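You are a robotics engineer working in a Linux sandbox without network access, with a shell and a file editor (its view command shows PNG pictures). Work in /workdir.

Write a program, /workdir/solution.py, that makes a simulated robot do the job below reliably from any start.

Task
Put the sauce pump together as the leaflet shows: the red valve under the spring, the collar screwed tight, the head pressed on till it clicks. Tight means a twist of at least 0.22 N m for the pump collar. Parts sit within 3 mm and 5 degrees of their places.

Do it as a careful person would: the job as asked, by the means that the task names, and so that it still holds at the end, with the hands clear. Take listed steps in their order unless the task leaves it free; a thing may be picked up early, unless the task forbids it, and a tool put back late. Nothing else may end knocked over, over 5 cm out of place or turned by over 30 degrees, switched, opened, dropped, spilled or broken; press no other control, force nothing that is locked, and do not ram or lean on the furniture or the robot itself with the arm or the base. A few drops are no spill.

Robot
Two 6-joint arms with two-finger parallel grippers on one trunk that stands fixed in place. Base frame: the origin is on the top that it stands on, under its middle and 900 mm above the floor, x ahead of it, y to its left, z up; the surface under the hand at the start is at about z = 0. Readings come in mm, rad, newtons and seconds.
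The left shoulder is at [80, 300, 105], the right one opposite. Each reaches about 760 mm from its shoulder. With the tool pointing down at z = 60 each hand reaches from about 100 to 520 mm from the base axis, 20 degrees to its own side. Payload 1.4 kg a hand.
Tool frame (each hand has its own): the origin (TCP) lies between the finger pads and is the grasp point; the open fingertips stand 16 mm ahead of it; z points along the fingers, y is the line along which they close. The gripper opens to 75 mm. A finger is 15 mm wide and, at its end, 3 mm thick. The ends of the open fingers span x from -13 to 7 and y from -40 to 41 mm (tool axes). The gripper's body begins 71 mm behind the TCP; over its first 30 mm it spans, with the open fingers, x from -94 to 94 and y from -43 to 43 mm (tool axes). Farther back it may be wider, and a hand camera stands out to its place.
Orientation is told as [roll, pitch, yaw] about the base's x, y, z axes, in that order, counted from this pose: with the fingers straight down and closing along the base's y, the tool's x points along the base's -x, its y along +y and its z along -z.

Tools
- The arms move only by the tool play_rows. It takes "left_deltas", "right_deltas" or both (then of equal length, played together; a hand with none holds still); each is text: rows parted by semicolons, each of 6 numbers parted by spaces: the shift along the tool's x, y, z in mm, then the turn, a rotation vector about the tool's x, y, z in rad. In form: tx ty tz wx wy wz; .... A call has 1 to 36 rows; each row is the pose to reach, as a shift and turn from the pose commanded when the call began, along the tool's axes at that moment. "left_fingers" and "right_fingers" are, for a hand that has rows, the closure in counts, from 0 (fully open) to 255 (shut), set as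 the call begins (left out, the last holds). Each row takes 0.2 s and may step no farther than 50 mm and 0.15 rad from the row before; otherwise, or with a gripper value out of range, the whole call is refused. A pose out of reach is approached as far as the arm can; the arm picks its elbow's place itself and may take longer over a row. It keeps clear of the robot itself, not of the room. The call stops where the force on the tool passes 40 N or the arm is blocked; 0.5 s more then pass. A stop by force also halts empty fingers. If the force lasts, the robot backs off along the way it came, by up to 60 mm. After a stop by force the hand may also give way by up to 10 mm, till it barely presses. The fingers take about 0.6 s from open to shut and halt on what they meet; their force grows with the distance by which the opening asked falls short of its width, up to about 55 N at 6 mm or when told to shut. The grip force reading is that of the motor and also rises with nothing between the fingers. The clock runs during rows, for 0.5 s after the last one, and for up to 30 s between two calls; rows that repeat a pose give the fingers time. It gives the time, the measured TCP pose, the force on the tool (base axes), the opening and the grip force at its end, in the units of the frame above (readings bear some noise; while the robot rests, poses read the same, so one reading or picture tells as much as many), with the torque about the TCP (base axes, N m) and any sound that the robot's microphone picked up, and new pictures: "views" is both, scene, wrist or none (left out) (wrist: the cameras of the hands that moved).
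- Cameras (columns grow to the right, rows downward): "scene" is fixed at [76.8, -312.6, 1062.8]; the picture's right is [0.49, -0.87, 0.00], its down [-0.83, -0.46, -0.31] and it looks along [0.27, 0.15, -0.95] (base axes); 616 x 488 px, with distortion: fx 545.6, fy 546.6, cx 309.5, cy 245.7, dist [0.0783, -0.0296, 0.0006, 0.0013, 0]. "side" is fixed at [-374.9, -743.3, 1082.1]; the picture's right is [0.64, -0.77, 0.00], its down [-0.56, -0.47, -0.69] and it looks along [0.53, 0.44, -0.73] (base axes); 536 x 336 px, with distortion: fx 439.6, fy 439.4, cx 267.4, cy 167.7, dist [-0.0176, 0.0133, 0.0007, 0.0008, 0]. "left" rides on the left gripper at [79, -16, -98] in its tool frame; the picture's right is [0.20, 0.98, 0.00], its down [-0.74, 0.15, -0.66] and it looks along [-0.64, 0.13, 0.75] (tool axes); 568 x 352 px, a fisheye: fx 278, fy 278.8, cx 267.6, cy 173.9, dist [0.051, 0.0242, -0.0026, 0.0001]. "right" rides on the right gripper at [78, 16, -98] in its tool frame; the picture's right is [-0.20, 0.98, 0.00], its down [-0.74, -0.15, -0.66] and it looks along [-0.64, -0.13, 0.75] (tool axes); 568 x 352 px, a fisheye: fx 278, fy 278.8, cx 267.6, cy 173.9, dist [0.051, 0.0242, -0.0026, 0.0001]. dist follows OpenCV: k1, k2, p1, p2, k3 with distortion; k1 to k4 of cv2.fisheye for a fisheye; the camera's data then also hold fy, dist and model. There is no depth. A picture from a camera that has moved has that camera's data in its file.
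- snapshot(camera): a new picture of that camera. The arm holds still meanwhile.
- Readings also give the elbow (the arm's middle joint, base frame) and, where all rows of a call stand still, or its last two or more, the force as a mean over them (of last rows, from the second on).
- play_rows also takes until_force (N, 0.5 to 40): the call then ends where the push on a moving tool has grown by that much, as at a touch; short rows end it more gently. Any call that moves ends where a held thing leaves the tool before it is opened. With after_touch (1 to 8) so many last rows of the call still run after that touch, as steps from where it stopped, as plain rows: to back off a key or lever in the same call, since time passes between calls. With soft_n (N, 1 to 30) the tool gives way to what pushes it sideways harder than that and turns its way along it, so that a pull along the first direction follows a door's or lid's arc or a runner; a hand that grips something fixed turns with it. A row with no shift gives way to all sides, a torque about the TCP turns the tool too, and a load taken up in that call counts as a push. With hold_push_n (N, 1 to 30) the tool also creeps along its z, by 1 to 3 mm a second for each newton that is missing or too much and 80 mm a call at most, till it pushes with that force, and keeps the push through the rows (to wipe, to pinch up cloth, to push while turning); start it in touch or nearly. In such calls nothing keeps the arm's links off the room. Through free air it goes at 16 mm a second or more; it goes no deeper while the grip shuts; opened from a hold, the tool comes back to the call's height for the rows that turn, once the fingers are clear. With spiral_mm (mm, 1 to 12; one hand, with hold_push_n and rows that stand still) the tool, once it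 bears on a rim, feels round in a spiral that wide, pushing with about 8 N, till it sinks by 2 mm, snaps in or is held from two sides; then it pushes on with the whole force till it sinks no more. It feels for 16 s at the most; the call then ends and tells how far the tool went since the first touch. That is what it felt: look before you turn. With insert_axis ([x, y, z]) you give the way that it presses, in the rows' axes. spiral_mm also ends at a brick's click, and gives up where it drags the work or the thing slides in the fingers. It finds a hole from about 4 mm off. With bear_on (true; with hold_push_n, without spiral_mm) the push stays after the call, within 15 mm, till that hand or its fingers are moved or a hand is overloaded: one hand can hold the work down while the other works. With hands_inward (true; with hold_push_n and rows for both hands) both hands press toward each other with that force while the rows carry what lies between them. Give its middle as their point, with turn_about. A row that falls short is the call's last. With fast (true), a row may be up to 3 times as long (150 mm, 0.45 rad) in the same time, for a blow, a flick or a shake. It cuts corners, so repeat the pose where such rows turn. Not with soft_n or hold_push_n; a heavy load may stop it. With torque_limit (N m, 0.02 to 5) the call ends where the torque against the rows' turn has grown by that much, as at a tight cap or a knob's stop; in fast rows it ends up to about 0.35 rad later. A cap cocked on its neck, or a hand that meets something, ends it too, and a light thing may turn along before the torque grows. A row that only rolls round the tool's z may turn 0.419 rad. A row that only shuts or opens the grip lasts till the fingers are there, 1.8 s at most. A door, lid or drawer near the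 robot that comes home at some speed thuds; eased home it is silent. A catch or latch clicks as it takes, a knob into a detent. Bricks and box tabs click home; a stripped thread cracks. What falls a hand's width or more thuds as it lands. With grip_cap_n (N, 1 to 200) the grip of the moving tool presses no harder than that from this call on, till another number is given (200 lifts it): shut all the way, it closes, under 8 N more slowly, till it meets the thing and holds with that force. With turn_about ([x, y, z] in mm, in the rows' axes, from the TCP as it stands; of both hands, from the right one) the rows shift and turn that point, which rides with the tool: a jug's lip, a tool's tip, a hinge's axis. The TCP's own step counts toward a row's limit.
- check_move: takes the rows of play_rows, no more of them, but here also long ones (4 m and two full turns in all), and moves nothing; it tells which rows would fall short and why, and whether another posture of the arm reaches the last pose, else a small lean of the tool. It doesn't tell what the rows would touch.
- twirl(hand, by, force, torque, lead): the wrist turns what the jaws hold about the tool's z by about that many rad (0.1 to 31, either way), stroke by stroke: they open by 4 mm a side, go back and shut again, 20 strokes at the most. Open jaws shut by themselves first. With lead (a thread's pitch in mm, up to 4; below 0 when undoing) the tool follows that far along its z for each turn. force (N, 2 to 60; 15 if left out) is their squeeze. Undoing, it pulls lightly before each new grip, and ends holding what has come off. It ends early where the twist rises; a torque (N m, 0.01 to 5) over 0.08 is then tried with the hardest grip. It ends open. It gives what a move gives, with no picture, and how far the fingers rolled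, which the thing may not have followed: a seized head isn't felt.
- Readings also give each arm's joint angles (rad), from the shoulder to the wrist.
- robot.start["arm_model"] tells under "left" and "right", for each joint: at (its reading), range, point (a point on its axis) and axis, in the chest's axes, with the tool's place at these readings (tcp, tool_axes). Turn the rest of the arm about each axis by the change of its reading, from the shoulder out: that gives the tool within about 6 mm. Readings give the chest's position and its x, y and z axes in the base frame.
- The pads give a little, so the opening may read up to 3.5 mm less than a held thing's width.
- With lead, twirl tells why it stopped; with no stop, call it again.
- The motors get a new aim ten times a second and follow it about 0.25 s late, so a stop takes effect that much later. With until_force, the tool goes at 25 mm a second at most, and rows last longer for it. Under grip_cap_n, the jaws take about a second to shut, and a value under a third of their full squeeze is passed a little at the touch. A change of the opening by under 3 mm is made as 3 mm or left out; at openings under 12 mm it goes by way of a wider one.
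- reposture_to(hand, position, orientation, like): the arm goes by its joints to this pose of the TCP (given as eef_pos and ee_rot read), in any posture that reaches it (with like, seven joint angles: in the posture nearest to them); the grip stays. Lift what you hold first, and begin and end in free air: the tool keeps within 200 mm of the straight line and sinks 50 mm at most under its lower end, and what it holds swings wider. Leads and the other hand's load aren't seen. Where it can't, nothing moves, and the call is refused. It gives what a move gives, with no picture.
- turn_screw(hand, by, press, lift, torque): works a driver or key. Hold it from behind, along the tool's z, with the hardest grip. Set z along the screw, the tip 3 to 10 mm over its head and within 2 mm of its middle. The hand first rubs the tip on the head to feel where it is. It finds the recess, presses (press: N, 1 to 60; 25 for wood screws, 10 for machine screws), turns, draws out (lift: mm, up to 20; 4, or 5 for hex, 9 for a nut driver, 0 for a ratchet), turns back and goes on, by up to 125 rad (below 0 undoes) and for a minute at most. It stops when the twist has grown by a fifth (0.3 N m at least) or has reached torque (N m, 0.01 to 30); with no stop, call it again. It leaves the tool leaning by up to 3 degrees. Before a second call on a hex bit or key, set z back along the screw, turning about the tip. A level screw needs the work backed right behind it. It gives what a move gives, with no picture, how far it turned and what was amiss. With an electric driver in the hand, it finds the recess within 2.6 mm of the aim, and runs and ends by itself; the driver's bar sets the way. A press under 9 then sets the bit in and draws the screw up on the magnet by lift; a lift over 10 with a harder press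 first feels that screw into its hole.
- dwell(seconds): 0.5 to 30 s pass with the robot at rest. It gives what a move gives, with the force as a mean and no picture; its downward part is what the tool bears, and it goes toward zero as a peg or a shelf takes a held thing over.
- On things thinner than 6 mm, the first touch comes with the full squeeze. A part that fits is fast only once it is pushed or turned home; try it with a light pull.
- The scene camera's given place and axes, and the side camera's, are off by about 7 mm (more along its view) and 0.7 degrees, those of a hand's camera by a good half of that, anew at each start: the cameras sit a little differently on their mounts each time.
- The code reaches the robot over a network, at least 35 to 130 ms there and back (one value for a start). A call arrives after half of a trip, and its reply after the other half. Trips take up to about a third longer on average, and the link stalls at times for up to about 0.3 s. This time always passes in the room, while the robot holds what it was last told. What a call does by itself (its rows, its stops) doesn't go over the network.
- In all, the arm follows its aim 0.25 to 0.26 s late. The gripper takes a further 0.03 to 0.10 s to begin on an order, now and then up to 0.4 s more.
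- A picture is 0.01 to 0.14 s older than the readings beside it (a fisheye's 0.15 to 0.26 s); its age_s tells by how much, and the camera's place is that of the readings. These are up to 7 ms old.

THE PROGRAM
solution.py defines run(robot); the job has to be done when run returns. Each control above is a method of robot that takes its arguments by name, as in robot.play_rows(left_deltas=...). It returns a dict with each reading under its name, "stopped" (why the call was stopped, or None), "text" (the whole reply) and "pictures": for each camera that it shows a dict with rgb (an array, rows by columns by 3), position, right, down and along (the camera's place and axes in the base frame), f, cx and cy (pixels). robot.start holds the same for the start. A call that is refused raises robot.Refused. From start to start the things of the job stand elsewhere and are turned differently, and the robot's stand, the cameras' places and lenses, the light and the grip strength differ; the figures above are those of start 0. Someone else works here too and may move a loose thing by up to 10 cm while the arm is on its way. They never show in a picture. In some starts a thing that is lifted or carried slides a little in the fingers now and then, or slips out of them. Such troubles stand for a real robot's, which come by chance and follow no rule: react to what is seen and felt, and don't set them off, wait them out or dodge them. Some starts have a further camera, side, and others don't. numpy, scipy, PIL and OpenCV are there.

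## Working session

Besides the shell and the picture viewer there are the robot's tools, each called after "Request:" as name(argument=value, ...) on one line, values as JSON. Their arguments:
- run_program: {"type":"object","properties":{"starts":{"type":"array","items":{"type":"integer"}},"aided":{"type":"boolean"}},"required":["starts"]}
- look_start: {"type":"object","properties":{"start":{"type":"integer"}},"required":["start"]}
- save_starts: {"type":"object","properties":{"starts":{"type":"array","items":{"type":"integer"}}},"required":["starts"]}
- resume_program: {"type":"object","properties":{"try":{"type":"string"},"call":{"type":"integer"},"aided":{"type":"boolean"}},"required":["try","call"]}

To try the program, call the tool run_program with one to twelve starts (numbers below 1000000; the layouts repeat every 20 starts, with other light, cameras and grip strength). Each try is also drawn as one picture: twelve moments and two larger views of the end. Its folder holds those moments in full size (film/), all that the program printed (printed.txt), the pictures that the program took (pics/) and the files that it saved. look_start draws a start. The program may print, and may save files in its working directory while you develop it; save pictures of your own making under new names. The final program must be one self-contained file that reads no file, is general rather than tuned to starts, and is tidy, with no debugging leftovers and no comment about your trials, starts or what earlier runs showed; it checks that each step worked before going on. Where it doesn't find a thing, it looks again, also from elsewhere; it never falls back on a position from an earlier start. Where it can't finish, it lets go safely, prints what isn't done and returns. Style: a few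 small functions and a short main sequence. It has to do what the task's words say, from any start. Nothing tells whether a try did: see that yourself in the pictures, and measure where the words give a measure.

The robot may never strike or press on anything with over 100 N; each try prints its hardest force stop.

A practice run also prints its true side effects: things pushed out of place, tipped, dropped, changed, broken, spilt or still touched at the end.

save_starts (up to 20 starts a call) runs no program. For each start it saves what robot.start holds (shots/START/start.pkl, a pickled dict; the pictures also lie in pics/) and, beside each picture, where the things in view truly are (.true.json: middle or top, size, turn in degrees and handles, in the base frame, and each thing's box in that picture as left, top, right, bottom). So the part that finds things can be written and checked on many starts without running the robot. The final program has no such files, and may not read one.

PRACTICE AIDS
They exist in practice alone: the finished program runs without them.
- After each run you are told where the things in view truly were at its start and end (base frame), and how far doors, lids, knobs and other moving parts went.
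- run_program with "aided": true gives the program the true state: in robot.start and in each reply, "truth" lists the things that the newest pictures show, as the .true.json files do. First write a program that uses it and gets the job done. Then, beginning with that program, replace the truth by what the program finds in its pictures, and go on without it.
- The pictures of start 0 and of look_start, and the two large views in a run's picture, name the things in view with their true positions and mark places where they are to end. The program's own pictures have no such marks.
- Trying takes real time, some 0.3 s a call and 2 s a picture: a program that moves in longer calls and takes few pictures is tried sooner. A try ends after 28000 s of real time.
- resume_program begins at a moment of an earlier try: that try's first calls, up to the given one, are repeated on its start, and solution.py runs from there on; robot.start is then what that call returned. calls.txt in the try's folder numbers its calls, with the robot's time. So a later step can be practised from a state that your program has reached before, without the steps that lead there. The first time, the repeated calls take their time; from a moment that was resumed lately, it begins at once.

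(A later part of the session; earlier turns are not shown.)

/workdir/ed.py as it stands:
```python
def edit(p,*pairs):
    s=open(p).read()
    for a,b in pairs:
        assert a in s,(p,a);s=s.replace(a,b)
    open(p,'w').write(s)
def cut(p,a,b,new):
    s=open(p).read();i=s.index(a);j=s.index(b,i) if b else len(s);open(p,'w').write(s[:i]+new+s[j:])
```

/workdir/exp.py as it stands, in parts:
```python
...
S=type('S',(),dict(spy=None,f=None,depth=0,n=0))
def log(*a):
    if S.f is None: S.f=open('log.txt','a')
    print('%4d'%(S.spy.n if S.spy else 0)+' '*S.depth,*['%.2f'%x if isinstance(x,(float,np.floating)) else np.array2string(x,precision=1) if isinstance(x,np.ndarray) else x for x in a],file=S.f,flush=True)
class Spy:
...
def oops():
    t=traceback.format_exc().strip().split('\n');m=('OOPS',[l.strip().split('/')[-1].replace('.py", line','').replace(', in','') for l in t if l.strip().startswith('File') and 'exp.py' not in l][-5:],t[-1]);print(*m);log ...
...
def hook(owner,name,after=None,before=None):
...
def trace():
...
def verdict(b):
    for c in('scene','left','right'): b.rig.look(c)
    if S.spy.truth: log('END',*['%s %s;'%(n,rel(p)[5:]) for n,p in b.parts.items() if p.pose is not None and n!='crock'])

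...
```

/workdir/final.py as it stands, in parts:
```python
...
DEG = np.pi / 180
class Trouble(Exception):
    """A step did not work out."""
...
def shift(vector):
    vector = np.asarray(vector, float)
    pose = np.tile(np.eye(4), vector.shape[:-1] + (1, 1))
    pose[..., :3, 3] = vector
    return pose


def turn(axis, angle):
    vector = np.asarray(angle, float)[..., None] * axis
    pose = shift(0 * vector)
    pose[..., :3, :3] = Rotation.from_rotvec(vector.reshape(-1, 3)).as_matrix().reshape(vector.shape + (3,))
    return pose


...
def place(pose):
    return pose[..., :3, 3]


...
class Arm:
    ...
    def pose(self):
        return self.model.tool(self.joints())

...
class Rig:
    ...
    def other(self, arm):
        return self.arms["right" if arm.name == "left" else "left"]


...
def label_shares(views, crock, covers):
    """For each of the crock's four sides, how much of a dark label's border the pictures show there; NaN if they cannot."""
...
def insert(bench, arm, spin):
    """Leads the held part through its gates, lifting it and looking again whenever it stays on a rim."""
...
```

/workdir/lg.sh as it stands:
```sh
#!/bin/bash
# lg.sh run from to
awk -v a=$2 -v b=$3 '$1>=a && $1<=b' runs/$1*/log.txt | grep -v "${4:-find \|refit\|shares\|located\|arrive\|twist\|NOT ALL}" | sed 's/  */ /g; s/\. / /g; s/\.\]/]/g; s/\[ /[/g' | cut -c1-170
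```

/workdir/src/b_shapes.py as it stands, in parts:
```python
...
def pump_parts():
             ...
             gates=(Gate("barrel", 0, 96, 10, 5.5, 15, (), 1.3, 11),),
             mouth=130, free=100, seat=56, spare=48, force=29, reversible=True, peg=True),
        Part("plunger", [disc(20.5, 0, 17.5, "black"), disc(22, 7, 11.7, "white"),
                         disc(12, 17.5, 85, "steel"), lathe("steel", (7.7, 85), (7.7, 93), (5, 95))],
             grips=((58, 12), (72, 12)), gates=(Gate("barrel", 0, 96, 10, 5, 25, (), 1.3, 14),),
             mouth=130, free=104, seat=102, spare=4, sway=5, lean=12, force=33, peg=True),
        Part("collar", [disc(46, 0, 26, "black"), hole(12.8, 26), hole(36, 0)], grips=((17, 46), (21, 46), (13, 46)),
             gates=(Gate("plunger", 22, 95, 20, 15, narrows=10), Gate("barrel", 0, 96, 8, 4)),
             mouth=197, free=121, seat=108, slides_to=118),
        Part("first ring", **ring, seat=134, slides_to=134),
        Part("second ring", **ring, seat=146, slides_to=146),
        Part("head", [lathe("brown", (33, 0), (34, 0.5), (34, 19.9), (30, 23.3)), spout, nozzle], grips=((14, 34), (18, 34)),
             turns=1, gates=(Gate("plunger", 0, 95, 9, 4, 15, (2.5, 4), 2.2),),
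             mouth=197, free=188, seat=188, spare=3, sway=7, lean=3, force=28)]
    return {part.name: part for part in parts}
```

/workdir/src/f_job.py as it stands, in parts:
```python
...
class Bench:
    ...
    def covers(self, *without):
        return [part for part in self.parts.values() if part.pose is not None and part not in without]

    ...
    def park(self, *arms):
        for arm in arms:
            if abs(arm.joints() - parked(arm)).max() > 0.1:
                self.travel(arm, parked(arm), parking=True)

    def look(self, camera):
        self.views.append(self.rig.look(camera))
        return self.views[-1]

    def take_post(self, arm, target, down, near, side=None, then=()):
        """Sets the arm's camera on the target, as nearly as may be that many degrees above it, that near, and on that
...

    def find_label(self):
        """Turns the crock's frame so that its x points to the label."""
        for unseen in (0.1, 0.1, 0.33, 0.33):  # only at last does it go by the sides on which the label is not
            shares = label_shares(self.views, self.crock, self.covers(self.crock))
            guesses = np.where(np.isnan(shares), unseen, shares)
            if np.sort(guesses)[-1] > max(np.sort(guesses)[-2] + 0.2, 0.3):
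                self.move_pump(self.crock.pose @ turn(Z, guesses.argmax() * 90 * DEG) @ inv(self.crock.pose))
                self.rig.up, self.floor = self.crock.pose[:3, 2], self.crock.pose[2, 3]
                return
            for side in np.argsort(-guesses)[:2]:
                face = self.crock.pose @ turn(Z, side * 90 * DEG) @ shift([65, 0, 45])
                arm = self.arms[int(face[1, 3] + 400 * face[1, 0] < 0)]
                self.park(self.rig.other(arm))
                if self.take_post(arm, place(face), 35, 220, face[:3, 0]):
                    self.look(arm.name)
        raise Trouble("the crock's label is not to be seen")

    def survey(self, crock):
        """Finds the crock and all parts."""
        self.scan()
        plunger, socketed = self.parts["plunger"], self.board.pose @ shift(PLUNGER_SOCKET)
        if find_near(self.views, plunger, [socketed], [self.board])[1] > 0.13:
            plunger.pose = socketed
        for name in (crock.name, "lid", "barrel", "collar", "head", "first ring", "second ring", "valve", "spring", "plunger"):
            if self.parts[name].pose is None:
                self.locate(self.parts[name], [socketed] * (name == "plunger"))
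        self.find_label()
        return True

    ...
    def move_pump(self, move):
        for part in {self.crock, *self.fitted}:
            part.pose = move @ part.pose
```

```bash
cd /workdir && cat > p1.py <<'EOF'
from ed import *
cut('src/f_job.py','''    def find_label(self):''','''    def survey(self, crock):''','''    def find_label(self):
        """Turns the crock's frame so that its x points to the label; only at last does it go by the sides that have none."""
        looks = np.zeros(4)
        for unseen in [0.1] * 5 + [0.33] * 4:
            shares = np.nan_to_num(label_shares(self.views, self.crock, self.covers(self.crock)), nan=unseen)
            if shares.max() > max(np.sort(shares)[-2] + 0.2, 0.3):
                self.move_pump(self.crock.pose @ turn(Z, shares.argmax() * 90 * DEG) @ inv(self.crock.pose))
                self.rig.up, self.floor = self.crock.pose[:3, 2], self.crock.pose[2, 3]
                return
            side = (shares - 0.15 * looks).argmax()
            face = self.crock.pose @ turn(Z, side * 90 * DEG) @ shift([65, 0, 45])
            arm = self.arms[int(face[1, 3] + 400 * face[1, 0] < 0) - int(looks[side] % 2)]
            looks[side] += 1
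            self.park(self.rig.other(arm))
            if self.take_post(arm, place(face), 35, 220, face[:3, 0]):
                self.look(arm.name)
        raise Trouble("the crock's label is not to be seen")

''')
edit('src/b_shapes.py',('slides_to=118','slides_to=116'))
EOF
cat ed.py; python p1.py; grep -n "def find_label" -A22 src/f_job.py
cat > old/stress.py <<'EOF'
import sys;sys.path.insert(0,'/workdir')
from exp import *
def run(robot):
    spy=Spy(robot);trace();S.until=5500;S.most=22
    hook(Bench,'__init__',lambda r,b,*a:setattr(S,'bench',b))
    hook(dev,'stand_clear',before=lambda b:(log('DONE t %.0f'%S.spy.t),verdict(b)))
    hook(dev,'find_near',lambda r,V,p,*a:log('near',p.name,place(r[0]),r[1]))
    hook(dev,'right_way_round',lambda r,V,p,*a:r is p.pose or log('FLIPPED',p.name))
    done=set();ins=dev.inspect
    def inspect(b,arm,p):
        if p.name not in done:
            done.add(p.name)
            if p.slides_to: p.pose=shift(22*Z)@p.pose
            raise Trouble('TEST '+p.name)
        return ins(b,arm,p)
    dev.inspect=inspect
    def pr(*a):
        e=sys.exc_info()[1]
        if e is not None and not isinstance(e,Trouble): oops()
        print(*a)
    dev.print=pr
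    try: dev.run(spy)
    except BaseException: oops()
    verdict(S.bench)
EOF
cp old/stress.py solution.py; python -c "import dev"
```

```text
def edit(p,*pairs):
    s=open(p).read()
    for a,b in pairs:
        assert a in s,(p,a);s=s.replace(a,b)
    open(p,'w').write(s)
def cut(p,a,b,new):
    s=open(p).read();i=s.index(a);j=s.index(b,i) if b else len(s);open(p,'w').write(s[:i]+new+s[j:])
149:    def find_label(self):
150-        """Turns the crock's frame so that its x points to the label; only at last does it go by the sides that have none."""
151-        looks = np.zeros(4)
152-        for unseen in [0.1] * 5 + [0.33] * 4:
153-            shares = np.nan_to_num(label_shares(self.views, self.crock, self.covers(self.crock)), nan=unseen)
154-            if shares.max() > max(np.sort(shares)[-2] + 0.2, 0.3):
155-                self.move_pump(self.crock.pose @ turn(Z, shares.argmax() * 90 * DEG) @ inv(self.crock.pose))
156-                self.rig.up, self.floor = self.crock.pose[:3, 2], self.crock.pose[2, 3]
157-                return
158-            side = (shares - 0.15 * looks).argmax()
159-            face = self.crock.pose @ turn(Z, side * 90 * DEG) @ shift([65, 0, 45])
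160-            arm = self.arms[int(face[1, 3] + 400 * face[1, 0] < 0) - int(looks[side] % 2)]
161-            looks[side] += 1
162-            self.park(self.rig.other(arm))
163-            if self.take_post(arm, place(face), 35, 220, face[:3, 0]):
164-                self.look(arm.name)
165-        raise Trouble("the crock's label is not to be seen")
166-
167-    def survey(self, crock):
168-        """Finds the crock and all parts."""
169-        self.scan()
170-        plunger, socketed = self.parts["plunger"], self.board.pose @ shift(PLUNGER_SOCKET)
171-        if find_near(self.views, plunger, [socketed], [self.board])[1] > 0.13:
```

Request:
run_program(starts=[360,245,368,332], aided=true)

```text
start 360: the program ran to its end; ended at 3372 s after 1386 calls; force stops 3, the hardest at 48 N; side effects: none; picture: runs/055_start360/film.png
truly, at the start (base frame, mm): sauce crock middle [231.0, -177.0, 62.0], turned 142.0 degrees; crock lid middle [196.0, 52.0, 25.0], turned -110.0 degrees; pump barrel middle [390.0, -32.0, 60.0], turned -131.0 degrees; foot valve middle [451.0, 67.0, 8.0], turned -56.0 degrees; return spring middle [399.0, -411.0, 35.0], turned 125.0 degrees; pump plunger middle [360.0, -295.0, 60.0], turned -90.0 degrees; portion ring middle [378.0, -461.0, 18.0], turned -32.0 degrees; portion ring middle [328.0, -412.0, 18.0], turned -130.0 degrees; pump collar middle [408.0, -189.0, 25.0], turned 128.0 degrees; pump head middle [181.0, -395.0, 24.0], turned -146.0 degrees; cup of grounds middle [320.0, 330.0, 33.0], turned -90.0 degrees; roasted bean jar middle [360.0, 200.0, 50.0], turned -90.0 degrees; print key middle [543.0, -310.0, 79.0], slid to -0.0 (shut 0.0, open 3.0); label printer middle [560.0, -270.0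, 51.0], turned -90.0 degrees; pump drying board middle [285.0, -170.0, 14.0], turned -90.0 degrees; label printer cover middle [611.0, -270.0, 91.0], turned to -0.0 degrees (shut 0.0, open 95.0)
truly, at the end (base frame, mm): sauce crock middle [233.0, -176.0, 62.0], turned 142.0 degrees; crock lid middle [232.0, -176.0, 119.0], turned -128.0 degrees; pump barrel middle [233.0, -176.0, 94.0], turned 170.0 degrees; foot valve middle [233.0, -176.0, 60.0], turned -128.0 degrees; return spring middle [232.0, -176.0, 91.0], turned 173.0 degrees; pump plunger middle [231.0, -176.0, 162.0], turned -120.0 degrees; portion ring middle [378.0, -460.0, 18.0], turned -32.0 degrees; portion ring middle [328.0, -411.0, 18.0], turned -130.0 degrees; pump collar middle [232.0, -176.0, 141.0], turned 50.0 degrees; pump head middle [181.0, -394.0, 24.0], turned -146.0 degrees; teal t-shirt middle [48.0, 584.0, 32.0], its own corners (two of the hem, then the upper outer ends) [[-31.0, 579.0, 1.0], [41.0, 589.0, 1.0], [98.0, 486.0, 1.0], [-7.0, 661.0, 1.0]], the middle of its top edge [132.0, 562.0, 5.0], 20% lying open; bench brush middle [200.0, 520.0, 7.0], turned -82.0 degrees; sample pouch middle [270.0, -680.0, 6.0]; probe thermometer middle [199.0, 293.0, 9.0], turned -100.0 degrees; new lot bean jar middle [370.0, 580.0, 50.0], turned -90.0 degrees; sample pouch middle [270.0, -795.0, 6.0]
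truly, parts that move: print key slides from 0 (shut) to 3 (open) mm: -0 at the start, -0 to -0 on the way, -0 at the end; label printer cover turns from 0 (shut) to 95 (open) degrees: -0 at the start, -0 to -0 on the way, -0 at the end; grinder crank turns from 0 (shut) to 360 (open) degrees: -0 at the start, -0 to -0 on the way, -0 at the end; sealer jaw turns from -24 (shut) to 0 (open) degrees: -24 at the start, -24 to -24 on the way, -24 at the end
Looking again, as TEST lid.
The lid is in its place.
Looking again, as TEST barrel.
The barrel is in its place.
The valve is in its place.
The spring is in its place.
Looking again, as TEST plunger.
The plunger is in its place.
Looking again, as TEST collar.
Looking again, as the collar is not where it was.
Looking again, as the collar is nowhere to be seen.
Looking again, as the right arm has no free way.
Looking again, as the right arm has no free way.
Looking again, as the collar is nowhere to be seen.
Looking again, as the pump is not where it was.
Looking again, as the pump is not where it was.
Looking again, as the pump is not where it was.
Looking again, as the pump is not where it was.
Looking again, as the pump is not where it was.
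Looking again, as the pump is not where it was.
Stopping, as the collar would not go into its place. Not done: collar, first ring, second ring, head.

start 245: the program ran to its end; ended at 4200 s after 1610 calls; force stops 0; side effects: none; picture: runs/055_start245/film.png
truly, at the start (base frame, mm): sauce crock middle [351.0, -259.0, 62.0], turned 98.0 degrees; crock lid middle [260.0, -6.0, 25.0], turned 177.0 degrees; pump barrel middle [421.0, 13.0, 60.0], turned 70.0 degrees; foot valve middle [404.0, -157.0, 20.0], turned 112.0 degrees; return spring middle [387.0, -417.0, 35.0], turned 109.0 degrees; pump plunger middle [406.0, -350.0, 60.0], turned -92.0 degrees; portion ring middle [202.0, -389.0, 18.0], turned -78.0 degrees; portion ring middle [407.0, -522.0, 18.0], turned 159.0 degrees; pump collar middle [229.0, -332.0, 25.0], turned -103.0 degrees; pump head middle [469.0, -348.0, 22.0], turned -24.0 degrees; roasted bean jar middle [410.0, 150.0, 50.0], turned -90.0 degrees; cup of grounds middle [370.0, 280.0, 33.0], turned -90.0 degrees; probe thermometer middle [249.0, 243.0, 9.0], turned -100.0 degrees; sample pouch middle [320.0, -730.0, 6.0]; grinder crank middle [570.0, 451.0, 159.0], turned to -0.0 degrees (shut 0.0, open 360.0); bench brush middle [250.0, 470.0, 7.0], turned -82.0 degrees
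truly, at the end (base frame, mm): sauce crock middle [353.0, -258.0, 62.0], turned 98.0 degrees; crock lid middle [353.0, -257.0, 119.0], turned -172.0 degrees; pump barrel middle [352.0, -257.0, 94.0], turned 22.0 degrees; foot valve middle [352.0, -257.0, 60.0], turned -166.0 degrees; return spring middle [352.0, -257.0, 91.0], turned 118.0 degrees; pump plunger middle [352.0, -257.0, 162.0], turned -127.0 degrees; portion ring middle [203.0, -389.0, 18.0], turned -78.0 degrees; portion ring middle [408.0, -522.0, 18.0], turned 159.0 degrees; pump collar middle [353.0, -257.0, 141.0], turned -20.0 degrees; pump head middle [470.0, -348.0, 22.0], turned -24.0 degrees; sample pouch middle [320.0, -730.0, 6.0]
truly, parts that move: grinder crank turns from 0 (shut) to 360 (open) degrees: -0 at the start, -0 to -0 on the way, -0 at the end; print key slides from 0 (shut) to 3 (open) mm: -0 at the start, -0 to -0 on the way, -0 at the end; label printer cover turns from 0 (shut) to 95 (open) degrees: -0 at the start, -0 to -0 on the way, -0 at the end; sealer jaw turns from -24 (shut) to 0 (open) degrees: -24 at the start, -24 to -24 on the way, -24 at the end; sealer timer dial turns from 0 (shut) to 100 (open) degrees: 0 at the start, 0 to 0 on the way, 0 at the end
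Looking again, as TEST lid.
The lid is in its place.
Looking again, as TEST barrel.
The barrel is in its place.
The valve is in its place.
The spring is in its place.
Looking again, as TEST plunger.
The plunger is in its place.
Looking again, as TEST collar.
Looking again, as the collar is nowhere to be seen.
Looking again, as the collar is nowhere to be seen.
Looking again, as the collar is nowhere to be seen.
Looking again, as the right arm was stopped on its way.
Looking again, as the left arm has no free way.
Looking again, as the left arm has no free way.
Looking again, as the left arm has no free way.
Looking again, as the left arm was stopped on its way.
Looking again, as the left arm was stopped on its way.
Looking again, as the left arm was stopped on its way.
Looking again, as the left arm was stopped on its way.
Stopping, as the collar would not go into its place. Not done: collar, first ring, second ring, head.
The hands may not be clear, as the left arm was stopped on its way.

start 368: the program ran to its end; ended at 5502 s after 2045 calls; force stops 0; side effects: none; picture: runs/055_start368/film.png
truly, at the start (base frame, mm): sauce crock middle [318.0, -240.0, 62.0], turned 165.0 degrees; crock lid middle [240.0, 18.0, 25.0], turned 147.0 degrees; pump barrel middle [515.0, -235.0, 16.0], turned -111.0 degrees; foot valve middle [382.0, -143.0, 20.0], turned 10.0 degrees; return spring middle [245.0, -358.0, 35.0], turned 2.0 degrees; pump plunger middle [410.0, -345.0, 60.0], turned -90.0 degrees; portion ring middle [419.0, -279.0, 18.0], turned -107.0 degrees; portion ring middle [482.0, -516.0, 12.0], turned -82.0 degrees; pump collar middle [361.0, -490.0, 25.0], turned -154.0 degrees; pump head middle [285.0, -461.0, 24.0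], turned -172.0 degrees; roasted bean jar middle [410.0, 150.0, 50.0], turned -90.0 degrees; cup of grounds middle [370.0, 280.0, 33.0], turned -90.0 degrees; probe thermometer middle [249.0, 243.0, 9.0], turned -100.0 degrees; sample pouch middle [320.0, -730.0, 6.0]; grinder crank middle [570.0, 451.0, 159.0], turned to -0.0 degrees (shut 0.0, open 360.0); bench brush middle [250.0, 470.0, 7.0], turned -82.0 degrees
truly, at the end (base frame, mm): sauce crock middle [319.0, -239.0, 62.0], turned 165.0 degrees; crock lid middle [320.0, -239.0, 119.0], turned 75.0 degrees; pump barrel middle [321.0, -239.0, 94.0], turned 17.0 degrees; foot valve middle [321.0, -239.0, 60.0], turned 86.0 degrees; return spring middle [321.0, -237.0, 91.0], turned -13.0 degrees; pump plunger middle [320.0, -239.0, 162.0], turned -135.0 degrees; portion ring middle [419.0, -279.0, 18.0], turned -107.0 degrees; portion ring middle [482.0, -516.0, 12.0], turned -82.0 degrees; pump collar middle [320.0, -239.0, 141.0], turned -169.0 degrees; pump head middle [285.0, -461.0, 24.0], turned -172.0 degrees; teal t-shirt middle [102.0, 521.0, 28.0], its own corners (two of the hem, then the upper outer ends) [[19.0, 529.0, 2.0], [94.0, 535.0, 1.0], [147.0, 436.0, 1.0], [43.0, 611.0, 1.0]], the middle of its top edge [185.0, 511.0, 5.0], 21% lying open; bench brush middle [250.0, 470.0, 7.0], turned -82.0 degrees; pump drying board middle [335.0, -220.0, 14.0], turned -90.0 degrees; probe thermometer middle [249.0, 243.0, 9.0], turned -100.0 degrees; new lot bean jar middle [420.0, 530.0, 50.0], turned -90.0 degrees
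truly, parts that move: grinder crank turns from 0 (shut) to 360 (open) degrees: -0 at the start, -0 to -0 on the way, -0 at the end; print key slides from 0 (shut) to 3 (open) mm: -0 at the start, -0 to -0 on the way, -0 at the end; label printer cover turns from 0 (shut) to 95 (open) degrees: -0 at the start, -0 to -0 on the way, -0 at the end; sealer jaw turns from -24 (shut) to 0 (open) degrees: -24 at the start, -24 to -24 on the way, -24 at the end
Looking again, as the lid is not where it was.
Looking again, as TEST lid.
The lid is in its place.
Looking again, as the barrel is not in the fingers as it should be.
Looking again, as TEST barrel.
The barrel is in its place.
The valve is in its place.
The spring is in its place.
Looking again, as TEST plunger.
The plunger is in its place.
Looking again, as TEST collar.
Looking again, as the pump is not where it was.
Looking again, as the pump is not where it was.
Looking again, as the collar is nowhere to be seen.
Looking again, as the left arm has no free way.
Looking again, as the collar is nowhere to be seen.
Looking again, as the right arm was stopped on its way.
Looking again, as the right arm was stopped on its way.
Looking again, as the collar is nowhere to be seen.
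Looking again, as the collar is nowhere to be seen.
Looking again, as the collar is not where it was.
OOPS ['f_job 209 survey_again', 'f_job 146 locate', 'f_job 94 look_round', 'f_job 59 look', 'a_core 489 look'] KeyboardInterrupt: out of time

start 332: the program ran to its end; ended at 5503 s after 2198 calls; force stops 0; side effects: none; picture: runs/055_start332/film.png
truly, at the start (base frame, mm): sauce crock middle [191.0, -205.0, 60.0], turned 85.0 degrees; crock lid middle [275.0, 108.0, 25.0], turned -22.0 degrees; pump barrel middle [321.0, -33.0, 60.0], turned 81.0 degrees; foot valve middle [496.0, 134.0, 8.0], turned -56.0 degrees; return spring middle [500.0, -31.0, 9.0], turned -96.0 degrees; pump plunger middle [410.0, -195.0, 60.0], turned -90.0 degrees; portion ring middle [302.0, -232.0, 18.0], turned 13.0 degrees; portion ring middle [313.0, -284.0, 18.0], turned 144.0 degrees; pump collar middle [353.0, -96.0, 25.0], turned 11.0 degrees; pump head middle [444.0, -321.0, 24.0], turned 34.0 degrees; roasted bean jar middle [410.0, 300.0, 50.0], turned -90.0 degrees; cup of grounds middle [370.0, 430.0, 33.0], turned -90.0 degrees; print key middle [593.0, -210.0, 79.0], slid to -0.0 (shut 0.0, open 3.0); probe thermometer middle [249.0, 393.0, 9.0], turned -100.0 degrees; sauce pump leaflet middle [636.0, 173.0, 133.0], turned -83.0 degrees; pump drying board middle [335.0, -70.0, 14.0], turned -90.0 degrees
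truly, at the end (base frame, mm): sauce crock middle [246.0, -126.0, 62.0], turned 84.0 degrees; crock lid middle [247.0, -126.0, 119.0], turned -96.0 degrees; pump barrel middle [247.0, -126.0, 94.0], turned 29.0 degrees; foot valve middle [247.0, -126.0, 60.0], turned -106.0 degrees; return spring middle [248.0, -126.0, 91.0], turned 77.0 degrees; pump plunger middle [248.0, -126.0, 161.0], turned -96.0 degrees; portion ring middle [303.0, -232.0, 18.0], turned 13.0 degrees; portion ring middle [314.0, -284.0, 18.0], turned 144.0 degrees; pump collar middle [247.0, -126.0, 140.0], turned 81.0 degrees; pump head middle [444.0, -321.0, 24.0], turned 34.0 degrees; probe thermometer middle [249.0, 393.0, 9.0], turned -100.0 degrees; cup of grounds middle [370.0, 430.0, 33.0], turned -90.0 degrees; roasted bean jar middle [410.0, 300.0, 50.0], turned -90.0 degrees; bench brush middle [250.0, 620.0, 7.0], turned -82.0 degrees; new lot bean jar middle [420.0, 680.0, 50.0], turned -90.0 degrees; sample pouch middle [320.0, -580.0, 6.0]
truly, parts that move: print key slides from 0 (shut) to 3 (open) mm: -0 at the start, -0 to -0 on the way, -0 at the end; label printer cover turns from 0 (shut) to 95 (open) degrees: -0 at the start, -0 to -0 on the way, -0 at the end; sealer jaw turns from -24 (shut) to 0 (open) degrees: -24 at the start, -24 to -24 on the way, -24 at the end; grinder crank turns from 0 (shut) to 360 (open) degrees: -0 at the start, -0 to -0 on the way, -0 at the end; sealer timer dial turns from 0 (shut) to 100 (open) degrees: 0 at the start, 0 to 0 on the way, 0 at the end
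Looking again, as the lid does not go in.
Looking again, as TEST lid.
The lid is in its place.
Looking again, as TEST barrel.
The barrel is in its place.
The valve is in its place.
The spring is in its place.
Looking again, as TEST plunger.
The plunger is in its place.
Looking again, as TEST collar.
Looking again, as the collar is nowhere to be seen.
Looking again, as the right arm has no free way.
Looking again, as the right arm has no free way.
Looking again, as the right arm has no free way.
Looking again, as the right arm has no free way.
Looking again, as the collar is nowhere to be seen.
Looking again, as the collar is nowhere to be seen.
Looking again, as the collar is nowhere to be seen.
Looking again, as the collar is nowhere to be seen.
OOPS ['f_job 121 scan', 'f_job 83 take_post', 'a_core 337 swing', 'a_core 314 play', 'a_core 469 call'] KeyboardInterrupt: out of time
```

```bash
cd /workdir; cp old/solution054.py solution.py; for s in 360 245 368 332; do echo == $s; awk '/TROUBLE TEST lid/{p=1} p' runs/055_start$s/log.txt | grep "TROUBLE\|near\|find \|located\|pump\|LID\|FLIP" | sed 's/  */ /g; s/\. / /g; s/\.\]/]/g; s/\[ /[/g' | cut -c1-150 | head -42; done
```

```text
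== 360
 114 TROUBLE TEST lid
 151 find lid [([11.0, -295.0], 0.14), ([147.0, 173.0], 0.05), ([112.0, 238.0], 0.04)]
 151 find lid [([224.0, -99.0], 0.14)]
 151 near lid [232.6 -176.6 111.2] 0.39
 151 located lid [233 -177 124] t1 y143 err [1.9 -0.8 5.5] T t0 y-128
 209 TROUBLE TEST barrel
 247 find crock [([235.0, -181.0], 0.29), ([508.0, -48.0], 0.08), ([176.0, 185.0], 0.08)]
 255 LID 0.42/0.48 [1.1 -1.3 96.5] t1.5 y-1.0 TRUE [0 0 94] t0 dy0 stand 4] t0 y143 err [1.7 -0.8 2.5] T t0 y142
 255 pump [234 -177 67] t0 y142 err [3.4 -0.7 4.9] T t0 y142
 255 find barrel [([473.0, 57.0], 0.17), ([463.0, -3.0], 0.16), ([450.0, -99.0], 0.15)]
 255 find barrel [([195.0, -137.0], 0.15), ([196.0, -158.0], 0.15), ([182.0, -150.0], 0.13)]
 255 near barrel [232.4 -178.7 50.8] 0.29
 255 located barrel [232 -179 99] t1 y142 err [0.2 -3.3 2.9] T t3 y175
 448 TROUBLE TEST plunger
 487 find crock [([234.0, -178.0], 0.34), ([458.0, -113.0], 0.11), ([173.0, 180.0], 0.08)]
 497 LID 0.52/0.52 [1.2 -2.8 96.4] t1.8 y-1.5 TRUE [0 0 94] t0 dy0 stand 4] t0 y143 err [0.7 -2.1 2.5] T t0 y142
 497 pump [237 -179 67] t0 y142 err [3.6 -2.8 4.9] T t0 y142
 497 find plunger [([84.0, 214.0], 0.12), ([86.0, -214.0], 0.1), ([353.0, -43.0], 0.1)]
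 497 find plunger [([230.0, -194.0], 0.17), ([231.0, -259.0], 0.13), ([237.0, -152.0], 0.13)]
 497 near plunger [237.3 -173.8 117.7] 0.20
 505 find plunger [([84.0, 214.0], 0.12), ([353.0, -43.0], 0.1), ([86.0, -214.0], 0.1)]
 505 find plunger [([218.0, -197.0], 0.17), ([237.0, -153.0], 0.11), ([230.0, -245.0], 0.1)]
 505 near plunger [236.9 -172.7 115.1] 0.19
 521 find plunger [([84.0, 214.0], 0.12), ([353.0, -44.0], 0.1), ([86.0, -214.0], 0.1)]
 521 find plunger [([166.0, -198.0], 0.1), ([223.0, -192.0], 0.0), ([234.0, -171.0], 0.0)]
 521 near plunger [238.5 -178.5 114.8] 0.19
 572 find plunger [([353.0, -43.0], 0.11), ([85.0, -212.0], 0.09), ([36.0, 213.0], 0.09)]
 572 find plunger [([221.0, -158.0], 0.14), ([179.0, -198.0], 0.09), ([230.0, -169.0], 0.0)]
 572 near plunger [236.7 -177.3 117.2] 0.20
 572 located plunger [237 -177 165] t1 y142 err [2.9 -0.6 3.7] T t0 y-113
 583 LID 0.48/0.63 [0.4 -2.3 96.6] t1.8 y-0.7 TRUE [0 0 94] t0 dy0 stand 64] t0 y143 err [0.1 0.7 2.5] T t0 y142
 703 TROUBLE TEST collar
 742 find crock [([236.0, -179.0], 0.29), ([427.0, 174.0], 0.07), ([127.0, 190.0], 0.06)]
 752 LID 0.40/0.46 [-2.2 -1.6 97.2] t2.0 y2.2 TRUE [-1 0 94] t0 dy0 stand 64] t0 y139 err [2.6 0.5 2.5] T t0 y142
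 752 pump [235 -178 68] t0 y142 err [2.3 -2.2 5.7] T t0 y142
 752 find collar [([153.0, -196.0], 0.19), ([187.0, -132.0], 0.16), ([74.0, 239.0], 0.16)]
 752 find collar [([236.0, -179.0], 0.0), ([235.0, -175.0], 0.0)]
 752 near collar [232.9 -179.4 179.4] 0.31
 752 located collar [233 -180 192] t4 y142 err [1.5 -4.1 51.4] T t0 y50
 759 TROUBLE the collar is not where it was
 794 find crock [([235.0, -174.0], 0.24)]
 804 LID 0.38/0.42 [0.6 -1.3 96.2] t2.0 y-1.4 TRUE [-1 0 94] t0 dy0 stand 4] t0 y143 err [1 -1 2.5] T t0 y142
== 245
 150 TROUBLE TEST lid
 186 find lid [([265.0, -236.0], 0.07), ([362.0, -630.0], 0.05)]
 186 find lid [([352.0, -260.0], 0.34)]
 186 near lid [353 -259.7 107.5] 0.37
 186 located lid [353 -260 121] t1 y99 err [2.3 -1.8 1.8] T t0 y-171
 249 TROUBLE TEST barrel
 289 find crock [([353.0, -261.0], 0.32), ([257.0, 156.0], 0.03)]
 299 LID 0.34/0.33 [1 -3.1 93.6] t1.8 y2.5 TRUE [1 1 94] t0 dy0 stand 63] t0 y95 err [-0.9 5.6 1.3] T t0 y98
 299 pump [351 -256 63] t0 y97 err [0.3 2.6 0.9] T t0 y98
 299 find barrel [([523.0, -102.0], 0.17), ([509.0, -198.0], 0.15), ([527.0, -355.0], 0.09)]
 299 find barrel [([287.0, -192.0], 0.25), ([289.0, -194.0], 0.17), ([311.0, -301.0], 0.17)]
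 299 near barrel [349 -257.1 42.9] 0.22
 307 find barrel [([523.0, -102.0], 0.18), ([518.0, -141.0], 0.17), ([510.0, -202.0], 0.17)]
 307 find barrel [([290.0, -197.0], 0.22), ([385.0, -207.0], 0.17), ([293.0, -299.0], 0.17)]
 307 near barrel [349.9 -259.7 48.2] 0.25
 307 located barrel [351 -259 96] t1 y97 err [-0.3 -0.8 2.2] T t1 y23
 525 TROUBLE TEST plunger
 565 find crock [([353.0, -258.0], 0.37), ([269.0, 144.0], 0.07)]
 573 LID 0.48/0.46 [2.3 1.9 93.6] t1.3 y-2.8 TRUE [1 1 94] t0 dy0 stand 63] t0 y101 err [0.1 -2.5 1.3] T t0 y98
 573 pump [355 -258 63] t0 y98 err [2 -0.2 0.9] T t0 y98
 573 find plunger [([389.0, -350.0], 0.15), ([385.0, -349.0], 0.12), ([411.0, -97.0], 0.08)]
 573 find plunger [([302.0, -316.0], 0.14), ([300.0, -322.0], 0.13), ([407.0, -280.0], 0.11)]
 573 near plunger [355.8 -258.5 116.8] 0.20
 581 find plunger [([389.0, -350.0], 0.15), ([385.0, -349.0], 0.12), ([532.0, -139.0], 0.08)]
 581 find plunger [([302.0, -316.0], 0.13), ([303.0, -323.0], 0.12), ([281.0, -213.0], 0.12)]
 581 near plunger [354.5 -256.3 115.4] 0.20
 597 find plunger [([408.0, -96.0], 0.08), ([522.0, -137.0], 0.08)]
 597 find plunger [([306.0, -314.0], 0.13), ([286.0, -210.0], 0.12), ([384.0, -206.0], 0.1)]
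 597 near plunger [355.1 -257.4 115.4] 0.21
 597 located plunger [355 -257 163] t1 y52 err [0.9 0 1.9] T t1 y-127
 605 LID 0.48/0.40 [1.3 0.5 94.4] t1.6 y-0.9 TRUE [1 1 94] t0 dy0 stand 63] t0 y99 err [-0.7 -1.9 1.3] T t0 y98
 705 TROUBLE TEST collar
 743 find crock [([354.0, -260.0], 0.25)]
 752 LID 0.38/0.43 [-0.9 5 96.1] t1.4 y0.7 TRUE [0 1 94] t0 dy0 stand 63] t0 y97 err [2.2 -7.1 1.3] T t0 y98
 752 pump [354 -260 65] t0 y98 err [0.7 -2.2 3.4] T t0 y98
 752 find collar [([204.0, -91.0], 0.14), ([203.0, -11.0], 0.14), ([530.0, 75.0], 0.07)]
 752 find collar [([406.0, -271.0], 0.09), ([352.0, -258.0], 0.0)]
 752 near collar [352.1 -260.4 192.5] 0.08
 765 find collar [([193.0, -163.0], 0.2), ([198.0, -32.0], 0.1), ([196.0, -79.0], 0.1)]
 765 find collar [([406.0, -271.0], 0.09), ([352.0, -258.0], 0.0)]
 765 near collar [352.1 -260.4 192.5] 0.08
 789 find collar [([188.0, -92.0], 0.15), ([189.0, -199.0], 0.12), ([407.0, -114.0], 0.06)]
== 368
 149 TROUBLE TEST lid
 186 find lid [([447.0, -528.0], 0.06), ([268.0, -195.0], 0.06)]
 186 find lid [([281.0, -172.0], 0.12)]
 186 near lid [319.8 -241.4 107.7] 0.30
 186 located lid [320 -241 121] t1 y-15 err [2 -1.4 2 ] T t0 y75
 224 find barrel [([325.0, 56.0], 0.45), ([395.0, -14.0], 0.42), ([516.0, -83.0], 0.29)]
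 224 near barrel [394.8 -13.7 25.5] 0.54
 224 FLIPPED barrel
 224 located barrel [359 22 29] t90 y-46 err [-1.3 1.7 1.1] T t88 y49
 245 TROUBLE the barrel is not in the fingers as it should be
 299 find crock [([318.0, -240.0], 0.37), ([496.0, 160.0], 0.08), ([257.0, 143.0], 0.07)]
 307 LID 0.49/0.37 [-0.2 -0.5 92.6] t1.5 y-0.1 TRUE [0 0 94] t0 dy0 stand 4] t0 y165 err [1.7 -1.7 1.6] T t0 y165
 307 pump [320 -242 62] t0 y165 err [2.1 -2 0.2] T t0 y165
 307 find barrel [([390.0, -18.0], 0.48), ([323.0, 52.0], 0.41)]
 307 find barrel [([294.0, -151.0], 0.15), ([258.0, -230.0], 0.12), ([371.0, -200.0], 0.11)]
 307 near barrel [321.5 50.9 30.7] 0.40
 307 FLIPPED barrel
 307 located barrel [356 16 29] t90 y-46 err [-0.7 -0.6 0.7] T t88 y48
 373 TROUBLE TEST barrel
 412 find crock [([320.0, -239.0], 0.3), ([512.0, -297.0], 0.1), ([515.0, 165.0], 0.09)]
 421 LID 0.40/0.40 [-1.5 2.9 95.4] t1.3 y0.1 TRUE [0 1 94] t0 dy0 stand 64] t0 y165 err [4.5 1.7 1.6] T t0 y165
 421 pump [319 -239 65] t0 y165 err [1.3 0.9 2.9] T t0 y165
 421 find barrel [([526.0, -267.0], 0.09), ([527.0, -106.0], 0.08), ([519.0, -188.0], 0.08)]
 421 find barrel [([341.0, -303.0], 0.2), ([257.0, -228.0], 0.17), ([257.0, -229.0], 0.17)]
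 421 near barrel [317.9 -239.5 51.1] 0.34
 421 located barrel [319 -238 99] t2 y165 err [-0.2 0.8 3.1] T t2 y16
 603 TROUBLE TEST plunger
 641 find crock [([321.0, -239.0], 0.34), ([493.0, -328.0], 0.11), ([497.0, 162.0], 0.09)]
 651 LID 0.46/0.44 [2.8 0.5 95.1] t1.4 y2.2 TRUE [1 0 94] t0 dy0 stand 4] t0 y163 err [2.3 -3.4 1.6] T t0 y165
 651 pump [322 -240 65] t0 y165 err [2.6 -0.6 2.7] T t0 y165
 651 find plunger [([395.0, -347.0], 0.08), ([413.0, -105.0], 0.06)]
 651 find plunger [([273.0, -293.0], 0.16), ([277.0, -296.0], 0.15), ([278.0, -167.0], 0.13)]
 651 near plunger [322.6 -239.6 116 ] 0.19
 659 find plunger [([395.0, -347.0], 0.08), ([414.0, -106.0], 0.06), ([398.0, -266.0], 0.0)]
 659 find plunger [([350.0, -279.0], 0.09), ([351.0, -305.0], 0.09), ([284.0, -285.0], 0.09)]
 659 near plunger [322.4 -236.9 114.3] 0.17
 677 find plunger [([398.0, -350.0], 0.07), ([411.0, -104.0], 0.06)]
 677 find plunger [([273.0, -297.0], 0.12), ([310.0, -260.0], 0.12), ([276.0, -174.0], 0.11)]
 677 near plunger [322.5 -238.1 114 ] 0.17
 725 find plunger [([85.0, 204.0], 0.1), ([85.0, -257.0], 0.09), ([94.0, 259.0], 0.09)]
 725 find plunger [([285.0, -177.0], 0.14), ([351.0, -305.0], 0.1), ([385.0, -219.0], 0.09)]
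 725 near plunger [320.8 -238.1 114.3] 0.19
== 332
 484 TROUBLE TEST lid
 526 find lid [([101.0, -473.0], 0.05), ([282.0, -465.0], 0.02)]
 526 find lid [([316.0, -132.0], 0.11)]
 526 near lid [242.2 -125.2 108.8] 0.40
 526 located lid [243 -125 122] t1 y84 err [-1.5 0.7 3.1] T t0 y-96
 585 TROUBLE TEST barrel
 621 find crock [([245.0, -125.0], 0.26), ([527.0, 266.0], 0.08), ([287.0, 296.0], 0.07)]
 632 LID 0.44/0.38 [-0.2 -0.3 96.9] t0.5 y-1.0 TRUE [0 -1 94] t0 dy0 stand  63] t2 y85 err [1 0.4 1.1] T t0 y84
 632 pump [245 -125 66] t2 y84 err [0.9 0.1 4 ] T t0 y84
 632 find barrel [([509.0, -125.0], 0.15), ([516.0, 119.0], 0.1), ([526.0, 362.0], 0.1)]
 632 find barrel [([196.0, -75.0], 0.19), ([182.0, -118.0], 0.16), ([194.0, -165.0], 0.16)]
 632 near barrel [246.3 -122.6 52.9] 0.30
 632 located barrel [246 -124 101] t1 y39 err [1.3 1.1 2.9] T t1 y29
 746 find spring [([280.0, 140.0], 0.43), ([280.0, 140.0], 0.43), ([213.0, -47.0], 0.22)]
 746 near spring [311.7 173 23.8] 0.44
 761 find spring [([281.0, 138.0], 0.37), ([260.0, -48.0], 0.17), ([213.0, -53.0], 0.17)]
 761 near spring [311.9 173.1 23.6] 0.39
 761 located spring [296 157 24] t89 y-55 err [1.8 2.7 3.1] T t90 y-45
 933 TROUBLE TEST plunger
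 970 find crock [([247.0, -126.0], 0.27), ([525.0, 120.0], 0.1), ([514.0, 11.0], 0.09)]
 981 LID 0.51/0.34 [0.7 -0.4 97.6] t0.7 y-0.7 TRUE [1 -1 94] t0 dy0 stand 63] t2 y85 err [-0 0.8 1.1] T t0 y84
 981 pump [247 -126 67] t2 y84 err [0.7 0.3 4.7] T t0 y84
 981 find plunger [([205.0, -55.0], 0.14), ([405.0, 57.0], 0.09), ([389.0, 236.0], 0.07)]
 981 find plunger [([244.0, -104.0], 0.15), ([227.0, -148.0], 0.11), ([236.0, -178.0], 0.1)]
 981 near plunger [249.2 -123.7 117.7] 0.20
 995 find plunger [([205.0, -59.0], 0.13), ([197.0, -18.0], 0.1), ([415.0, 55.0], 0.09)]
 995 find plunger [([243.0, -177.0], 0.09)]
 995 near plunger [249.6 -124.2 117.6] 0.21
1024 find plunger [([205.0, -63.0], 0.14), ([196.0, -20.0], 0.1), ([404.0, 57.0], 0.08)]
1024 find plunger [([288.0, -184.0], 0.09), ([244.0, -174.0], 0.09)]
1024 near plunger [249.6 -125.7 117.6] 0.19
1081 find plunger [([404.0, 58.0], 0.11), ([83.0, -204.0], 0.1), ([83.0, -320.0], 0.09)]
1081 find plunger [([217.0, -185.0], 0.12), ([252.0, -174.0], 0.09), ([269.0, -184.0], 0.08)]
1081 near plunger [248.7 -126.6 117.4] 0.20
1081 located plunger [250 -127 165] t2 y84 err [2.5 0.3 3.9] T t1 y-95
1095 LID 0.48/0.41 [0.3 1 97.2] t0.4 y-2.4 TRUE [1 -1 94] t0 dy0 stand  63] t2 y86 err [1.8 0 1.1] T t0 y84
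1153 TROUBLE TEST collar
1189 find crock [([244.0, -126.0], 0.19), ([514.0, 122.0], 0.11), ([502.0, -166.0], 0.09)]
1199 LID 0.32/0.45 [1.5 -3.1 97.6] t0.6 y-0.5 TRUE [1 0 94] t0 dy0 stand 63] t2 y84 err [-0.5 4.5 1.3] T t0 y84
1199 pump [247 -125 67] t2 y84 err [0.8 1.2 4.9] T t0 y84
1199 find collar [([407.0, 67.0], 0.05)]
1199 find collar [([249.0, -127.0], 0.0), ([247.0, -127.0], 0.0)]
```

```bash
cd /workdir; grep -n "TROUBLE\|STOP\|NOT ALL" runs/055_start245/log.txt | cut -c1-200 | tail -32; grep -n "TROUBLE\|STOP" runs/055_start360/log.txt | cut -c1-170 | tail -24; ./lg.sh 055_start368 186 320 "refit\|arrive\|twist" | head -40; ls runs/055_start368/l0*barrel*
```

```text
360:1561     TROUBLE the left arm has no free way
363:1564   NOT ALLOWED left left hand would fall short: row 4, 5, 6, 7, 8, 9, 10, 11, 12, 13, 14, 15, 16, 17, 18, 19, 20, 21, 22, 23, 24 (row 4: the arm would meet the robot's body; short by 21.0 mm
364:1564   TROUBLE the left arm has no free way
367:1566   TROUBLE the left arm has no free way
370:1569   NOT ALLOWED left left hand would fall short: row 4, 5, 6, 7, 8, 9, 10, 11, 12, 13, 14, 15, 16, 17, 18, 19, 20, 21, 22 (row 4: the arm would meet the robot's body; short by 109.0 mm and 0.
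371:1570   NOT ALLOWED left left hand would fall short: row 3, 4, 5, 6, 7, 8, 9, 10, 11, 12, 13, 14, 15, 16, 17, 18, 19, 20, 21, 22, 23 (row 3: the arm would meet the robot's body; short by 76.0 mm 
372:1572   TROUBLE the left arm was stopped on its way
375:1575   NOT ALLOWED left left hand would fall short: row 1, 2, 3, 4, 5, 6, 7, 8, 9, 10, 11, 12, 13, 14, 15, 16, 17, 18, 19, 20 (row 1: the arm would meet the robot's body; short by 31.0 mm and 0.
376:1576   NOT ALLOWED left left hand would fall short: row 1, 2, 3, 4, 5, 6, 7, 8, 9, 10, 11, 12, 13, 14, 15, 16, 17, 18, 19, 20 (row 1: the arm would meet the robot's body; short by 31.0 mm and 0.
377:1577   NOT ALLOWED left left hand would fall short: row 1, 2, 3, 4, 5, 6, 7, 8, 9, 10, 11, 12, 13, 14, 15, 16, 17, 18, 19, 20 (row 1: the arm would meet the robot's body; short by 31.0 mm and 0.
378:1578   NOT ALLOWED left left hand would fall short: row 1, 2, 3, 4, 5, 6, 7, 8, 9, 10, 11, 12, 13, 14, 15, 16, 17, 18, 19, 20 (row 1: the arm would meet the robot's body; short by 31.0 mm and 0.
379:1579   NOT ALLOWED left left hand would fall short: row 1, 2, 3, 4, 5, 6, 7, 8, 9, 10, 11, 12, 13, 14, 15, 16, 17, 18, 19, 20 (row 1: the arm would meet the robot's body; short by 31.0 mm and 0.
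380:1580   TROUBLE the left arm was stopped on its way
383:1583   NOT ALLOWED left left hand would fall short: row 1, 2, 3, 4, 5, 6, 7, 8, 9, 10, 11, 12, 13, 14, 15, 16, 17, 18, 19, 20 (row 1: the arm would meet the robot's body; short by 30.0 mm and 0.
384:1584   NOT ALLOWED left left hand would fall short: row 1, 2, 3, 4, 5, 6, 7, 8, 9, 10, 11, 12, 13, 14, 15, 16, 17, 18, 19, 20 (row 1: the arm would meet the robot's body; short by 30.0 mm and 0.
385:1585   NOT ALLOWED left left hand would fall short: row 1, 2, 3, 4, 5, 6, 7, 8, 9, 10, 11, 12, 13, 14, 15, 16, 17, 18, 19, 20 (row 1: the arm would meet the robot's body; short by 30.0 mm and 0.
386:1586   NOT ALLOWED left left hand would fall short: row 1, 2, 3, 4, 5, 6, 7, 8, 9, 10, 11, 12, 13, 14, 15, 16, 17, 18, 19, 20 (row 1: the arm would meet the robot's body; short by 30.0 mm and 0.
387:1587   NOT ALLOWED left left hand would fall short: row 1, 2, 3, 4, 5, 6, 7, 8, 9, 10, 11, 12, 13, 14, 15, 16, 17, 18, 19, 20 (row 1: the arm would meet the robot's body; short by 30.0 mm and 0.
388:1588   TROUBLE the left arm was stopped on its way
391:1591   NOT ALLOWED left left hand would fall short: row 1, 2, 3, 4, 5, 6, 7, 8, 9, 10, 11, 12, 13, 14, 15, 16, 17, 18, 19, 20 (row 1: the arm would meet the robot's body; short by 30.0 mm and 0.
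392:1592   NOT ALLOWED left left hand would fall short: row 1, 2, 3, 4, 5, 6, 7, 8, 9, 10, 11, 12, 13, 14, 15, 16, 17, 18, 19, 20 (row 1: the arm would meet the robot's body; short by 30.0 mm and 0.
393:1593   NOT ALLOWED left left hand would fall short: row 1, 2, 3, 4, 5, 6, 7, 8, 9, 10, 11, 12, 13, 14, 15, 16, 17, 18, 19, 20 (row 1: the arm would meet the robot's body; short by 30.0 mm and 0.
394:1594   NOT ALLOWED left left hand would fall short: row 1, 2, 3, 4, 5, 6, 7, 8, 9, 10, 11, 12, 13, 14, 15, 16, 17, 18, 19, 20 (row 1: the arm would meet the robot's body; short by 30.0 mm and 0.
395:1595   NOT ALLOWED left left hand would fall short: row 1, 2, 3, 4, 5, 6, 7, 8, 9, 10, 11, 12, 13, 14, 15, 16, 17, 18, 19, 20 (row 1: the arm would meet the robot's body; short by 30.0 mm and 0.
396:1596   TROUBLE the left arm was stopped on its way
397:1596  TROUBLE the collar would not go into its place
401:1602  NOT ALLOWED left left hand would fall short: row 1, 2, 3, 4, 5, 6, 7, 8, 9, 10, 11, 12, 13, 14, 15, 16, 17, 18, 19, 20 (row 1: the arm would meet the robot's body; short by 30.0 mm and 0.
402:1603  NOT ALLOWED left left hand would fall short: row 1, 2, 3, 4, 5, 6, 7, 8, 9, 10, 11, 12, 13, 14, 15, 16, 17, 18, 19, 20 (row 1: the arm would meet the robot's body; short by 30.0 mm and 0.
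403:1604  NOT ALLOWED left left hand would fall short: row 1, 2, 3, 4, 5, 6, 7, 8, 9, 10, 11, 12, 13, 14, 15, 16, 17, 18, 19, 20 (row 1: the arm would meet the robot's body; short by 30.0 mm and 0.
404:1605  NOT ALLOWED left left hand would fall short: row 1, 2, 3, 4, 5, 6, 7, 8, 9, 10, 11, 12, 13, 14, 15, 16, 17, 18, 19, 20 (row 1: the arm would meet the robot's body; short by 30.0 mm and 0.
405:1606  NOT ALLOWED left left hand would fall short: row 1, 2, 3, 4, 5, 6, 7, 8, 9, 10, 11, 12, 13, 14, 15, 16, 17, 18, 19, 20 (row 1: the arm would meet the robot's body; short by 30.0 mm and 0.
406:1607  TROUBLE the left arm was stopped on its way
39: 114   TROUBLE TEST lid
71: 209   TROUBLE TEST barrel
143: 443     STOP stopped in row 2 (right hand): the force on the tool passed its limit at 40 N (the readings are from after the stop); the commanded pose is now the me
144: 444     STOP stopped in row 4 (right hand): the force on the tool passed its limit at 43 N (the readings are from after the stop); the commanded pose is now the me
145: 445     STOP stopped in row 4 (right hand): the force on the tool passed its limit at 48 N (the readings are from after the stop); the commanded pose is now the me
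147: 448   TROUBLE TEST plunger
225: 703   TROUBLE TEST collar
239: 759    TROUBLE the collar is not where it was
254: 823     TROUBLE the right arm has no free way
264: 940     TROUBLE the collar is nowhere to be seen
267: 942   TROUBLE the right arm has no free way
270: 944   TROUBLE the right arm has no free way
292:1105     TROUBLE the collar is nowhere to be seen
296:1152     TROUBLE the pump is not where it was
300:1197     TROUBLE the pump is not where it was
304:1242     TROUBLE the pump is not where it was
308:1284     TROUBLE the pump is not where it was
312:1329     TROUBLE the pump is not where it was
316:1375     TROUBLE the pump is not where it was
317:1375  TROUBLE the collar would not go into its place
 186 find lid [([447.0, -528.0], 0.06), ([268.0, -195.0], 0.06)]
 186 find lid [([281.0, -172.0], 0.12)]
 186 near lid [319.8 -241.4 107.7] 0.30
 186 located lid [320 -241 121] t1 y-15 err [2 -1.4 2 ] T t0 y75
 186 MOUNT barrel cpu 76 t 388 mem 230
 186 BRING
 186 plan barrel False right score -101.75 lean 112 h 14 end t90 [515 -236 16] t90 y-24 err [0 -1.3 0.4] T t88 y-111
 190 approach right barrel 0.52 [-1.2 -0.7 0.5]
 194 closed 27.40 28.00
 195 SET_DOWN
 208 lower f5 left 6.4 maxF 6 [1.4 0.8 2 ] off [0.5 2 ]
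 224 find barrel [([325.0, 56.0], 0.45), ([395.0, -14.0], 0.42), ([516.0, -83.0], 0.29)]
 224 near barrel [394.8 -13.7 25.5] 0.54
 224 FLIPPED barrel
 224 located barrel [359 22 29] t90 y-46 err [-1.3 1.7 1.1] T t88 y49
 224 BRING
 224 plan barrel True right score 10.45 lean 55 h 68 end t0 [359 22 29] t90 y-46 err [-1.3 1.7 1.1] T t88 y49
 227 approach right barrel 0.23 [-2.1 0.9 2 ]
 230 closed 26.60 28.00
 239 watch d246 down 29 off-y 0
 241 sight lid 0.16/0.60 0.24/0.58 at [0.8 3.8 11 ] t5.6 dp [-0.6 -1.4 -2.6] dt [-0.2 0.2 0.2] TRUE [-1 3 135] t176 dy-86 
 245 TROUBLE the barrel is not in the fingers as it should be
 245 FREE_HANDS
 251 SET_DOWN
 266 lower f5 left 2.0 maxF 10 [2.7 0.3 5 ] off [-4.7 -0.8]
 268 SURVEY
 299 find crock [([318.0, -240.0], 0.37), ([496.0, 160.0], 0.08), ([257.0, 143.0], 0.07)]
 307 LID 0.49/0.37 [-0.2 -0.5 92.6] t1.5 y-0.1 TRUE [0 0 94] t0 dy0 stand 4] t0 y165 err [1.7 -1.7 1.6] T t0 y165
 307 pump [320 -242 62] t0 y165 err [2.1 -2 0.2] T t0 y165
 307 find barrel [([390.0, -18.0], 0.48), ([323.0, 52.0], 0.41)]
 307 find barrel [([294.0, -151.0], 0.15), ([258.0, -230.0], 0.12), ([371.0, -200.0], 0.11)]
 307 near barrel [321.5 50.9 30.7] 0.40
 307 FLIPPED barrel
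 307 located barrel [356 16 29] t90 y-46 err [-0.7 -0.6 0.7] T t88 y48
 307 BRING
 307 plan barrel True right score 11.86 lean 55 h 95 end t0 [356 16 29] t90 y-46 err [-0.7 -0.6 0.7] T t88 y48
 311 approach right barrel 0.64 [1.6 -3.2 2.8]
 314 closed 33.80 35.00
runs/055_start368/l0224_barrel.pkl
runs/055_start368/l0307_barrel.pkl
runs/055_start368/l0421_barrel.pkl
```

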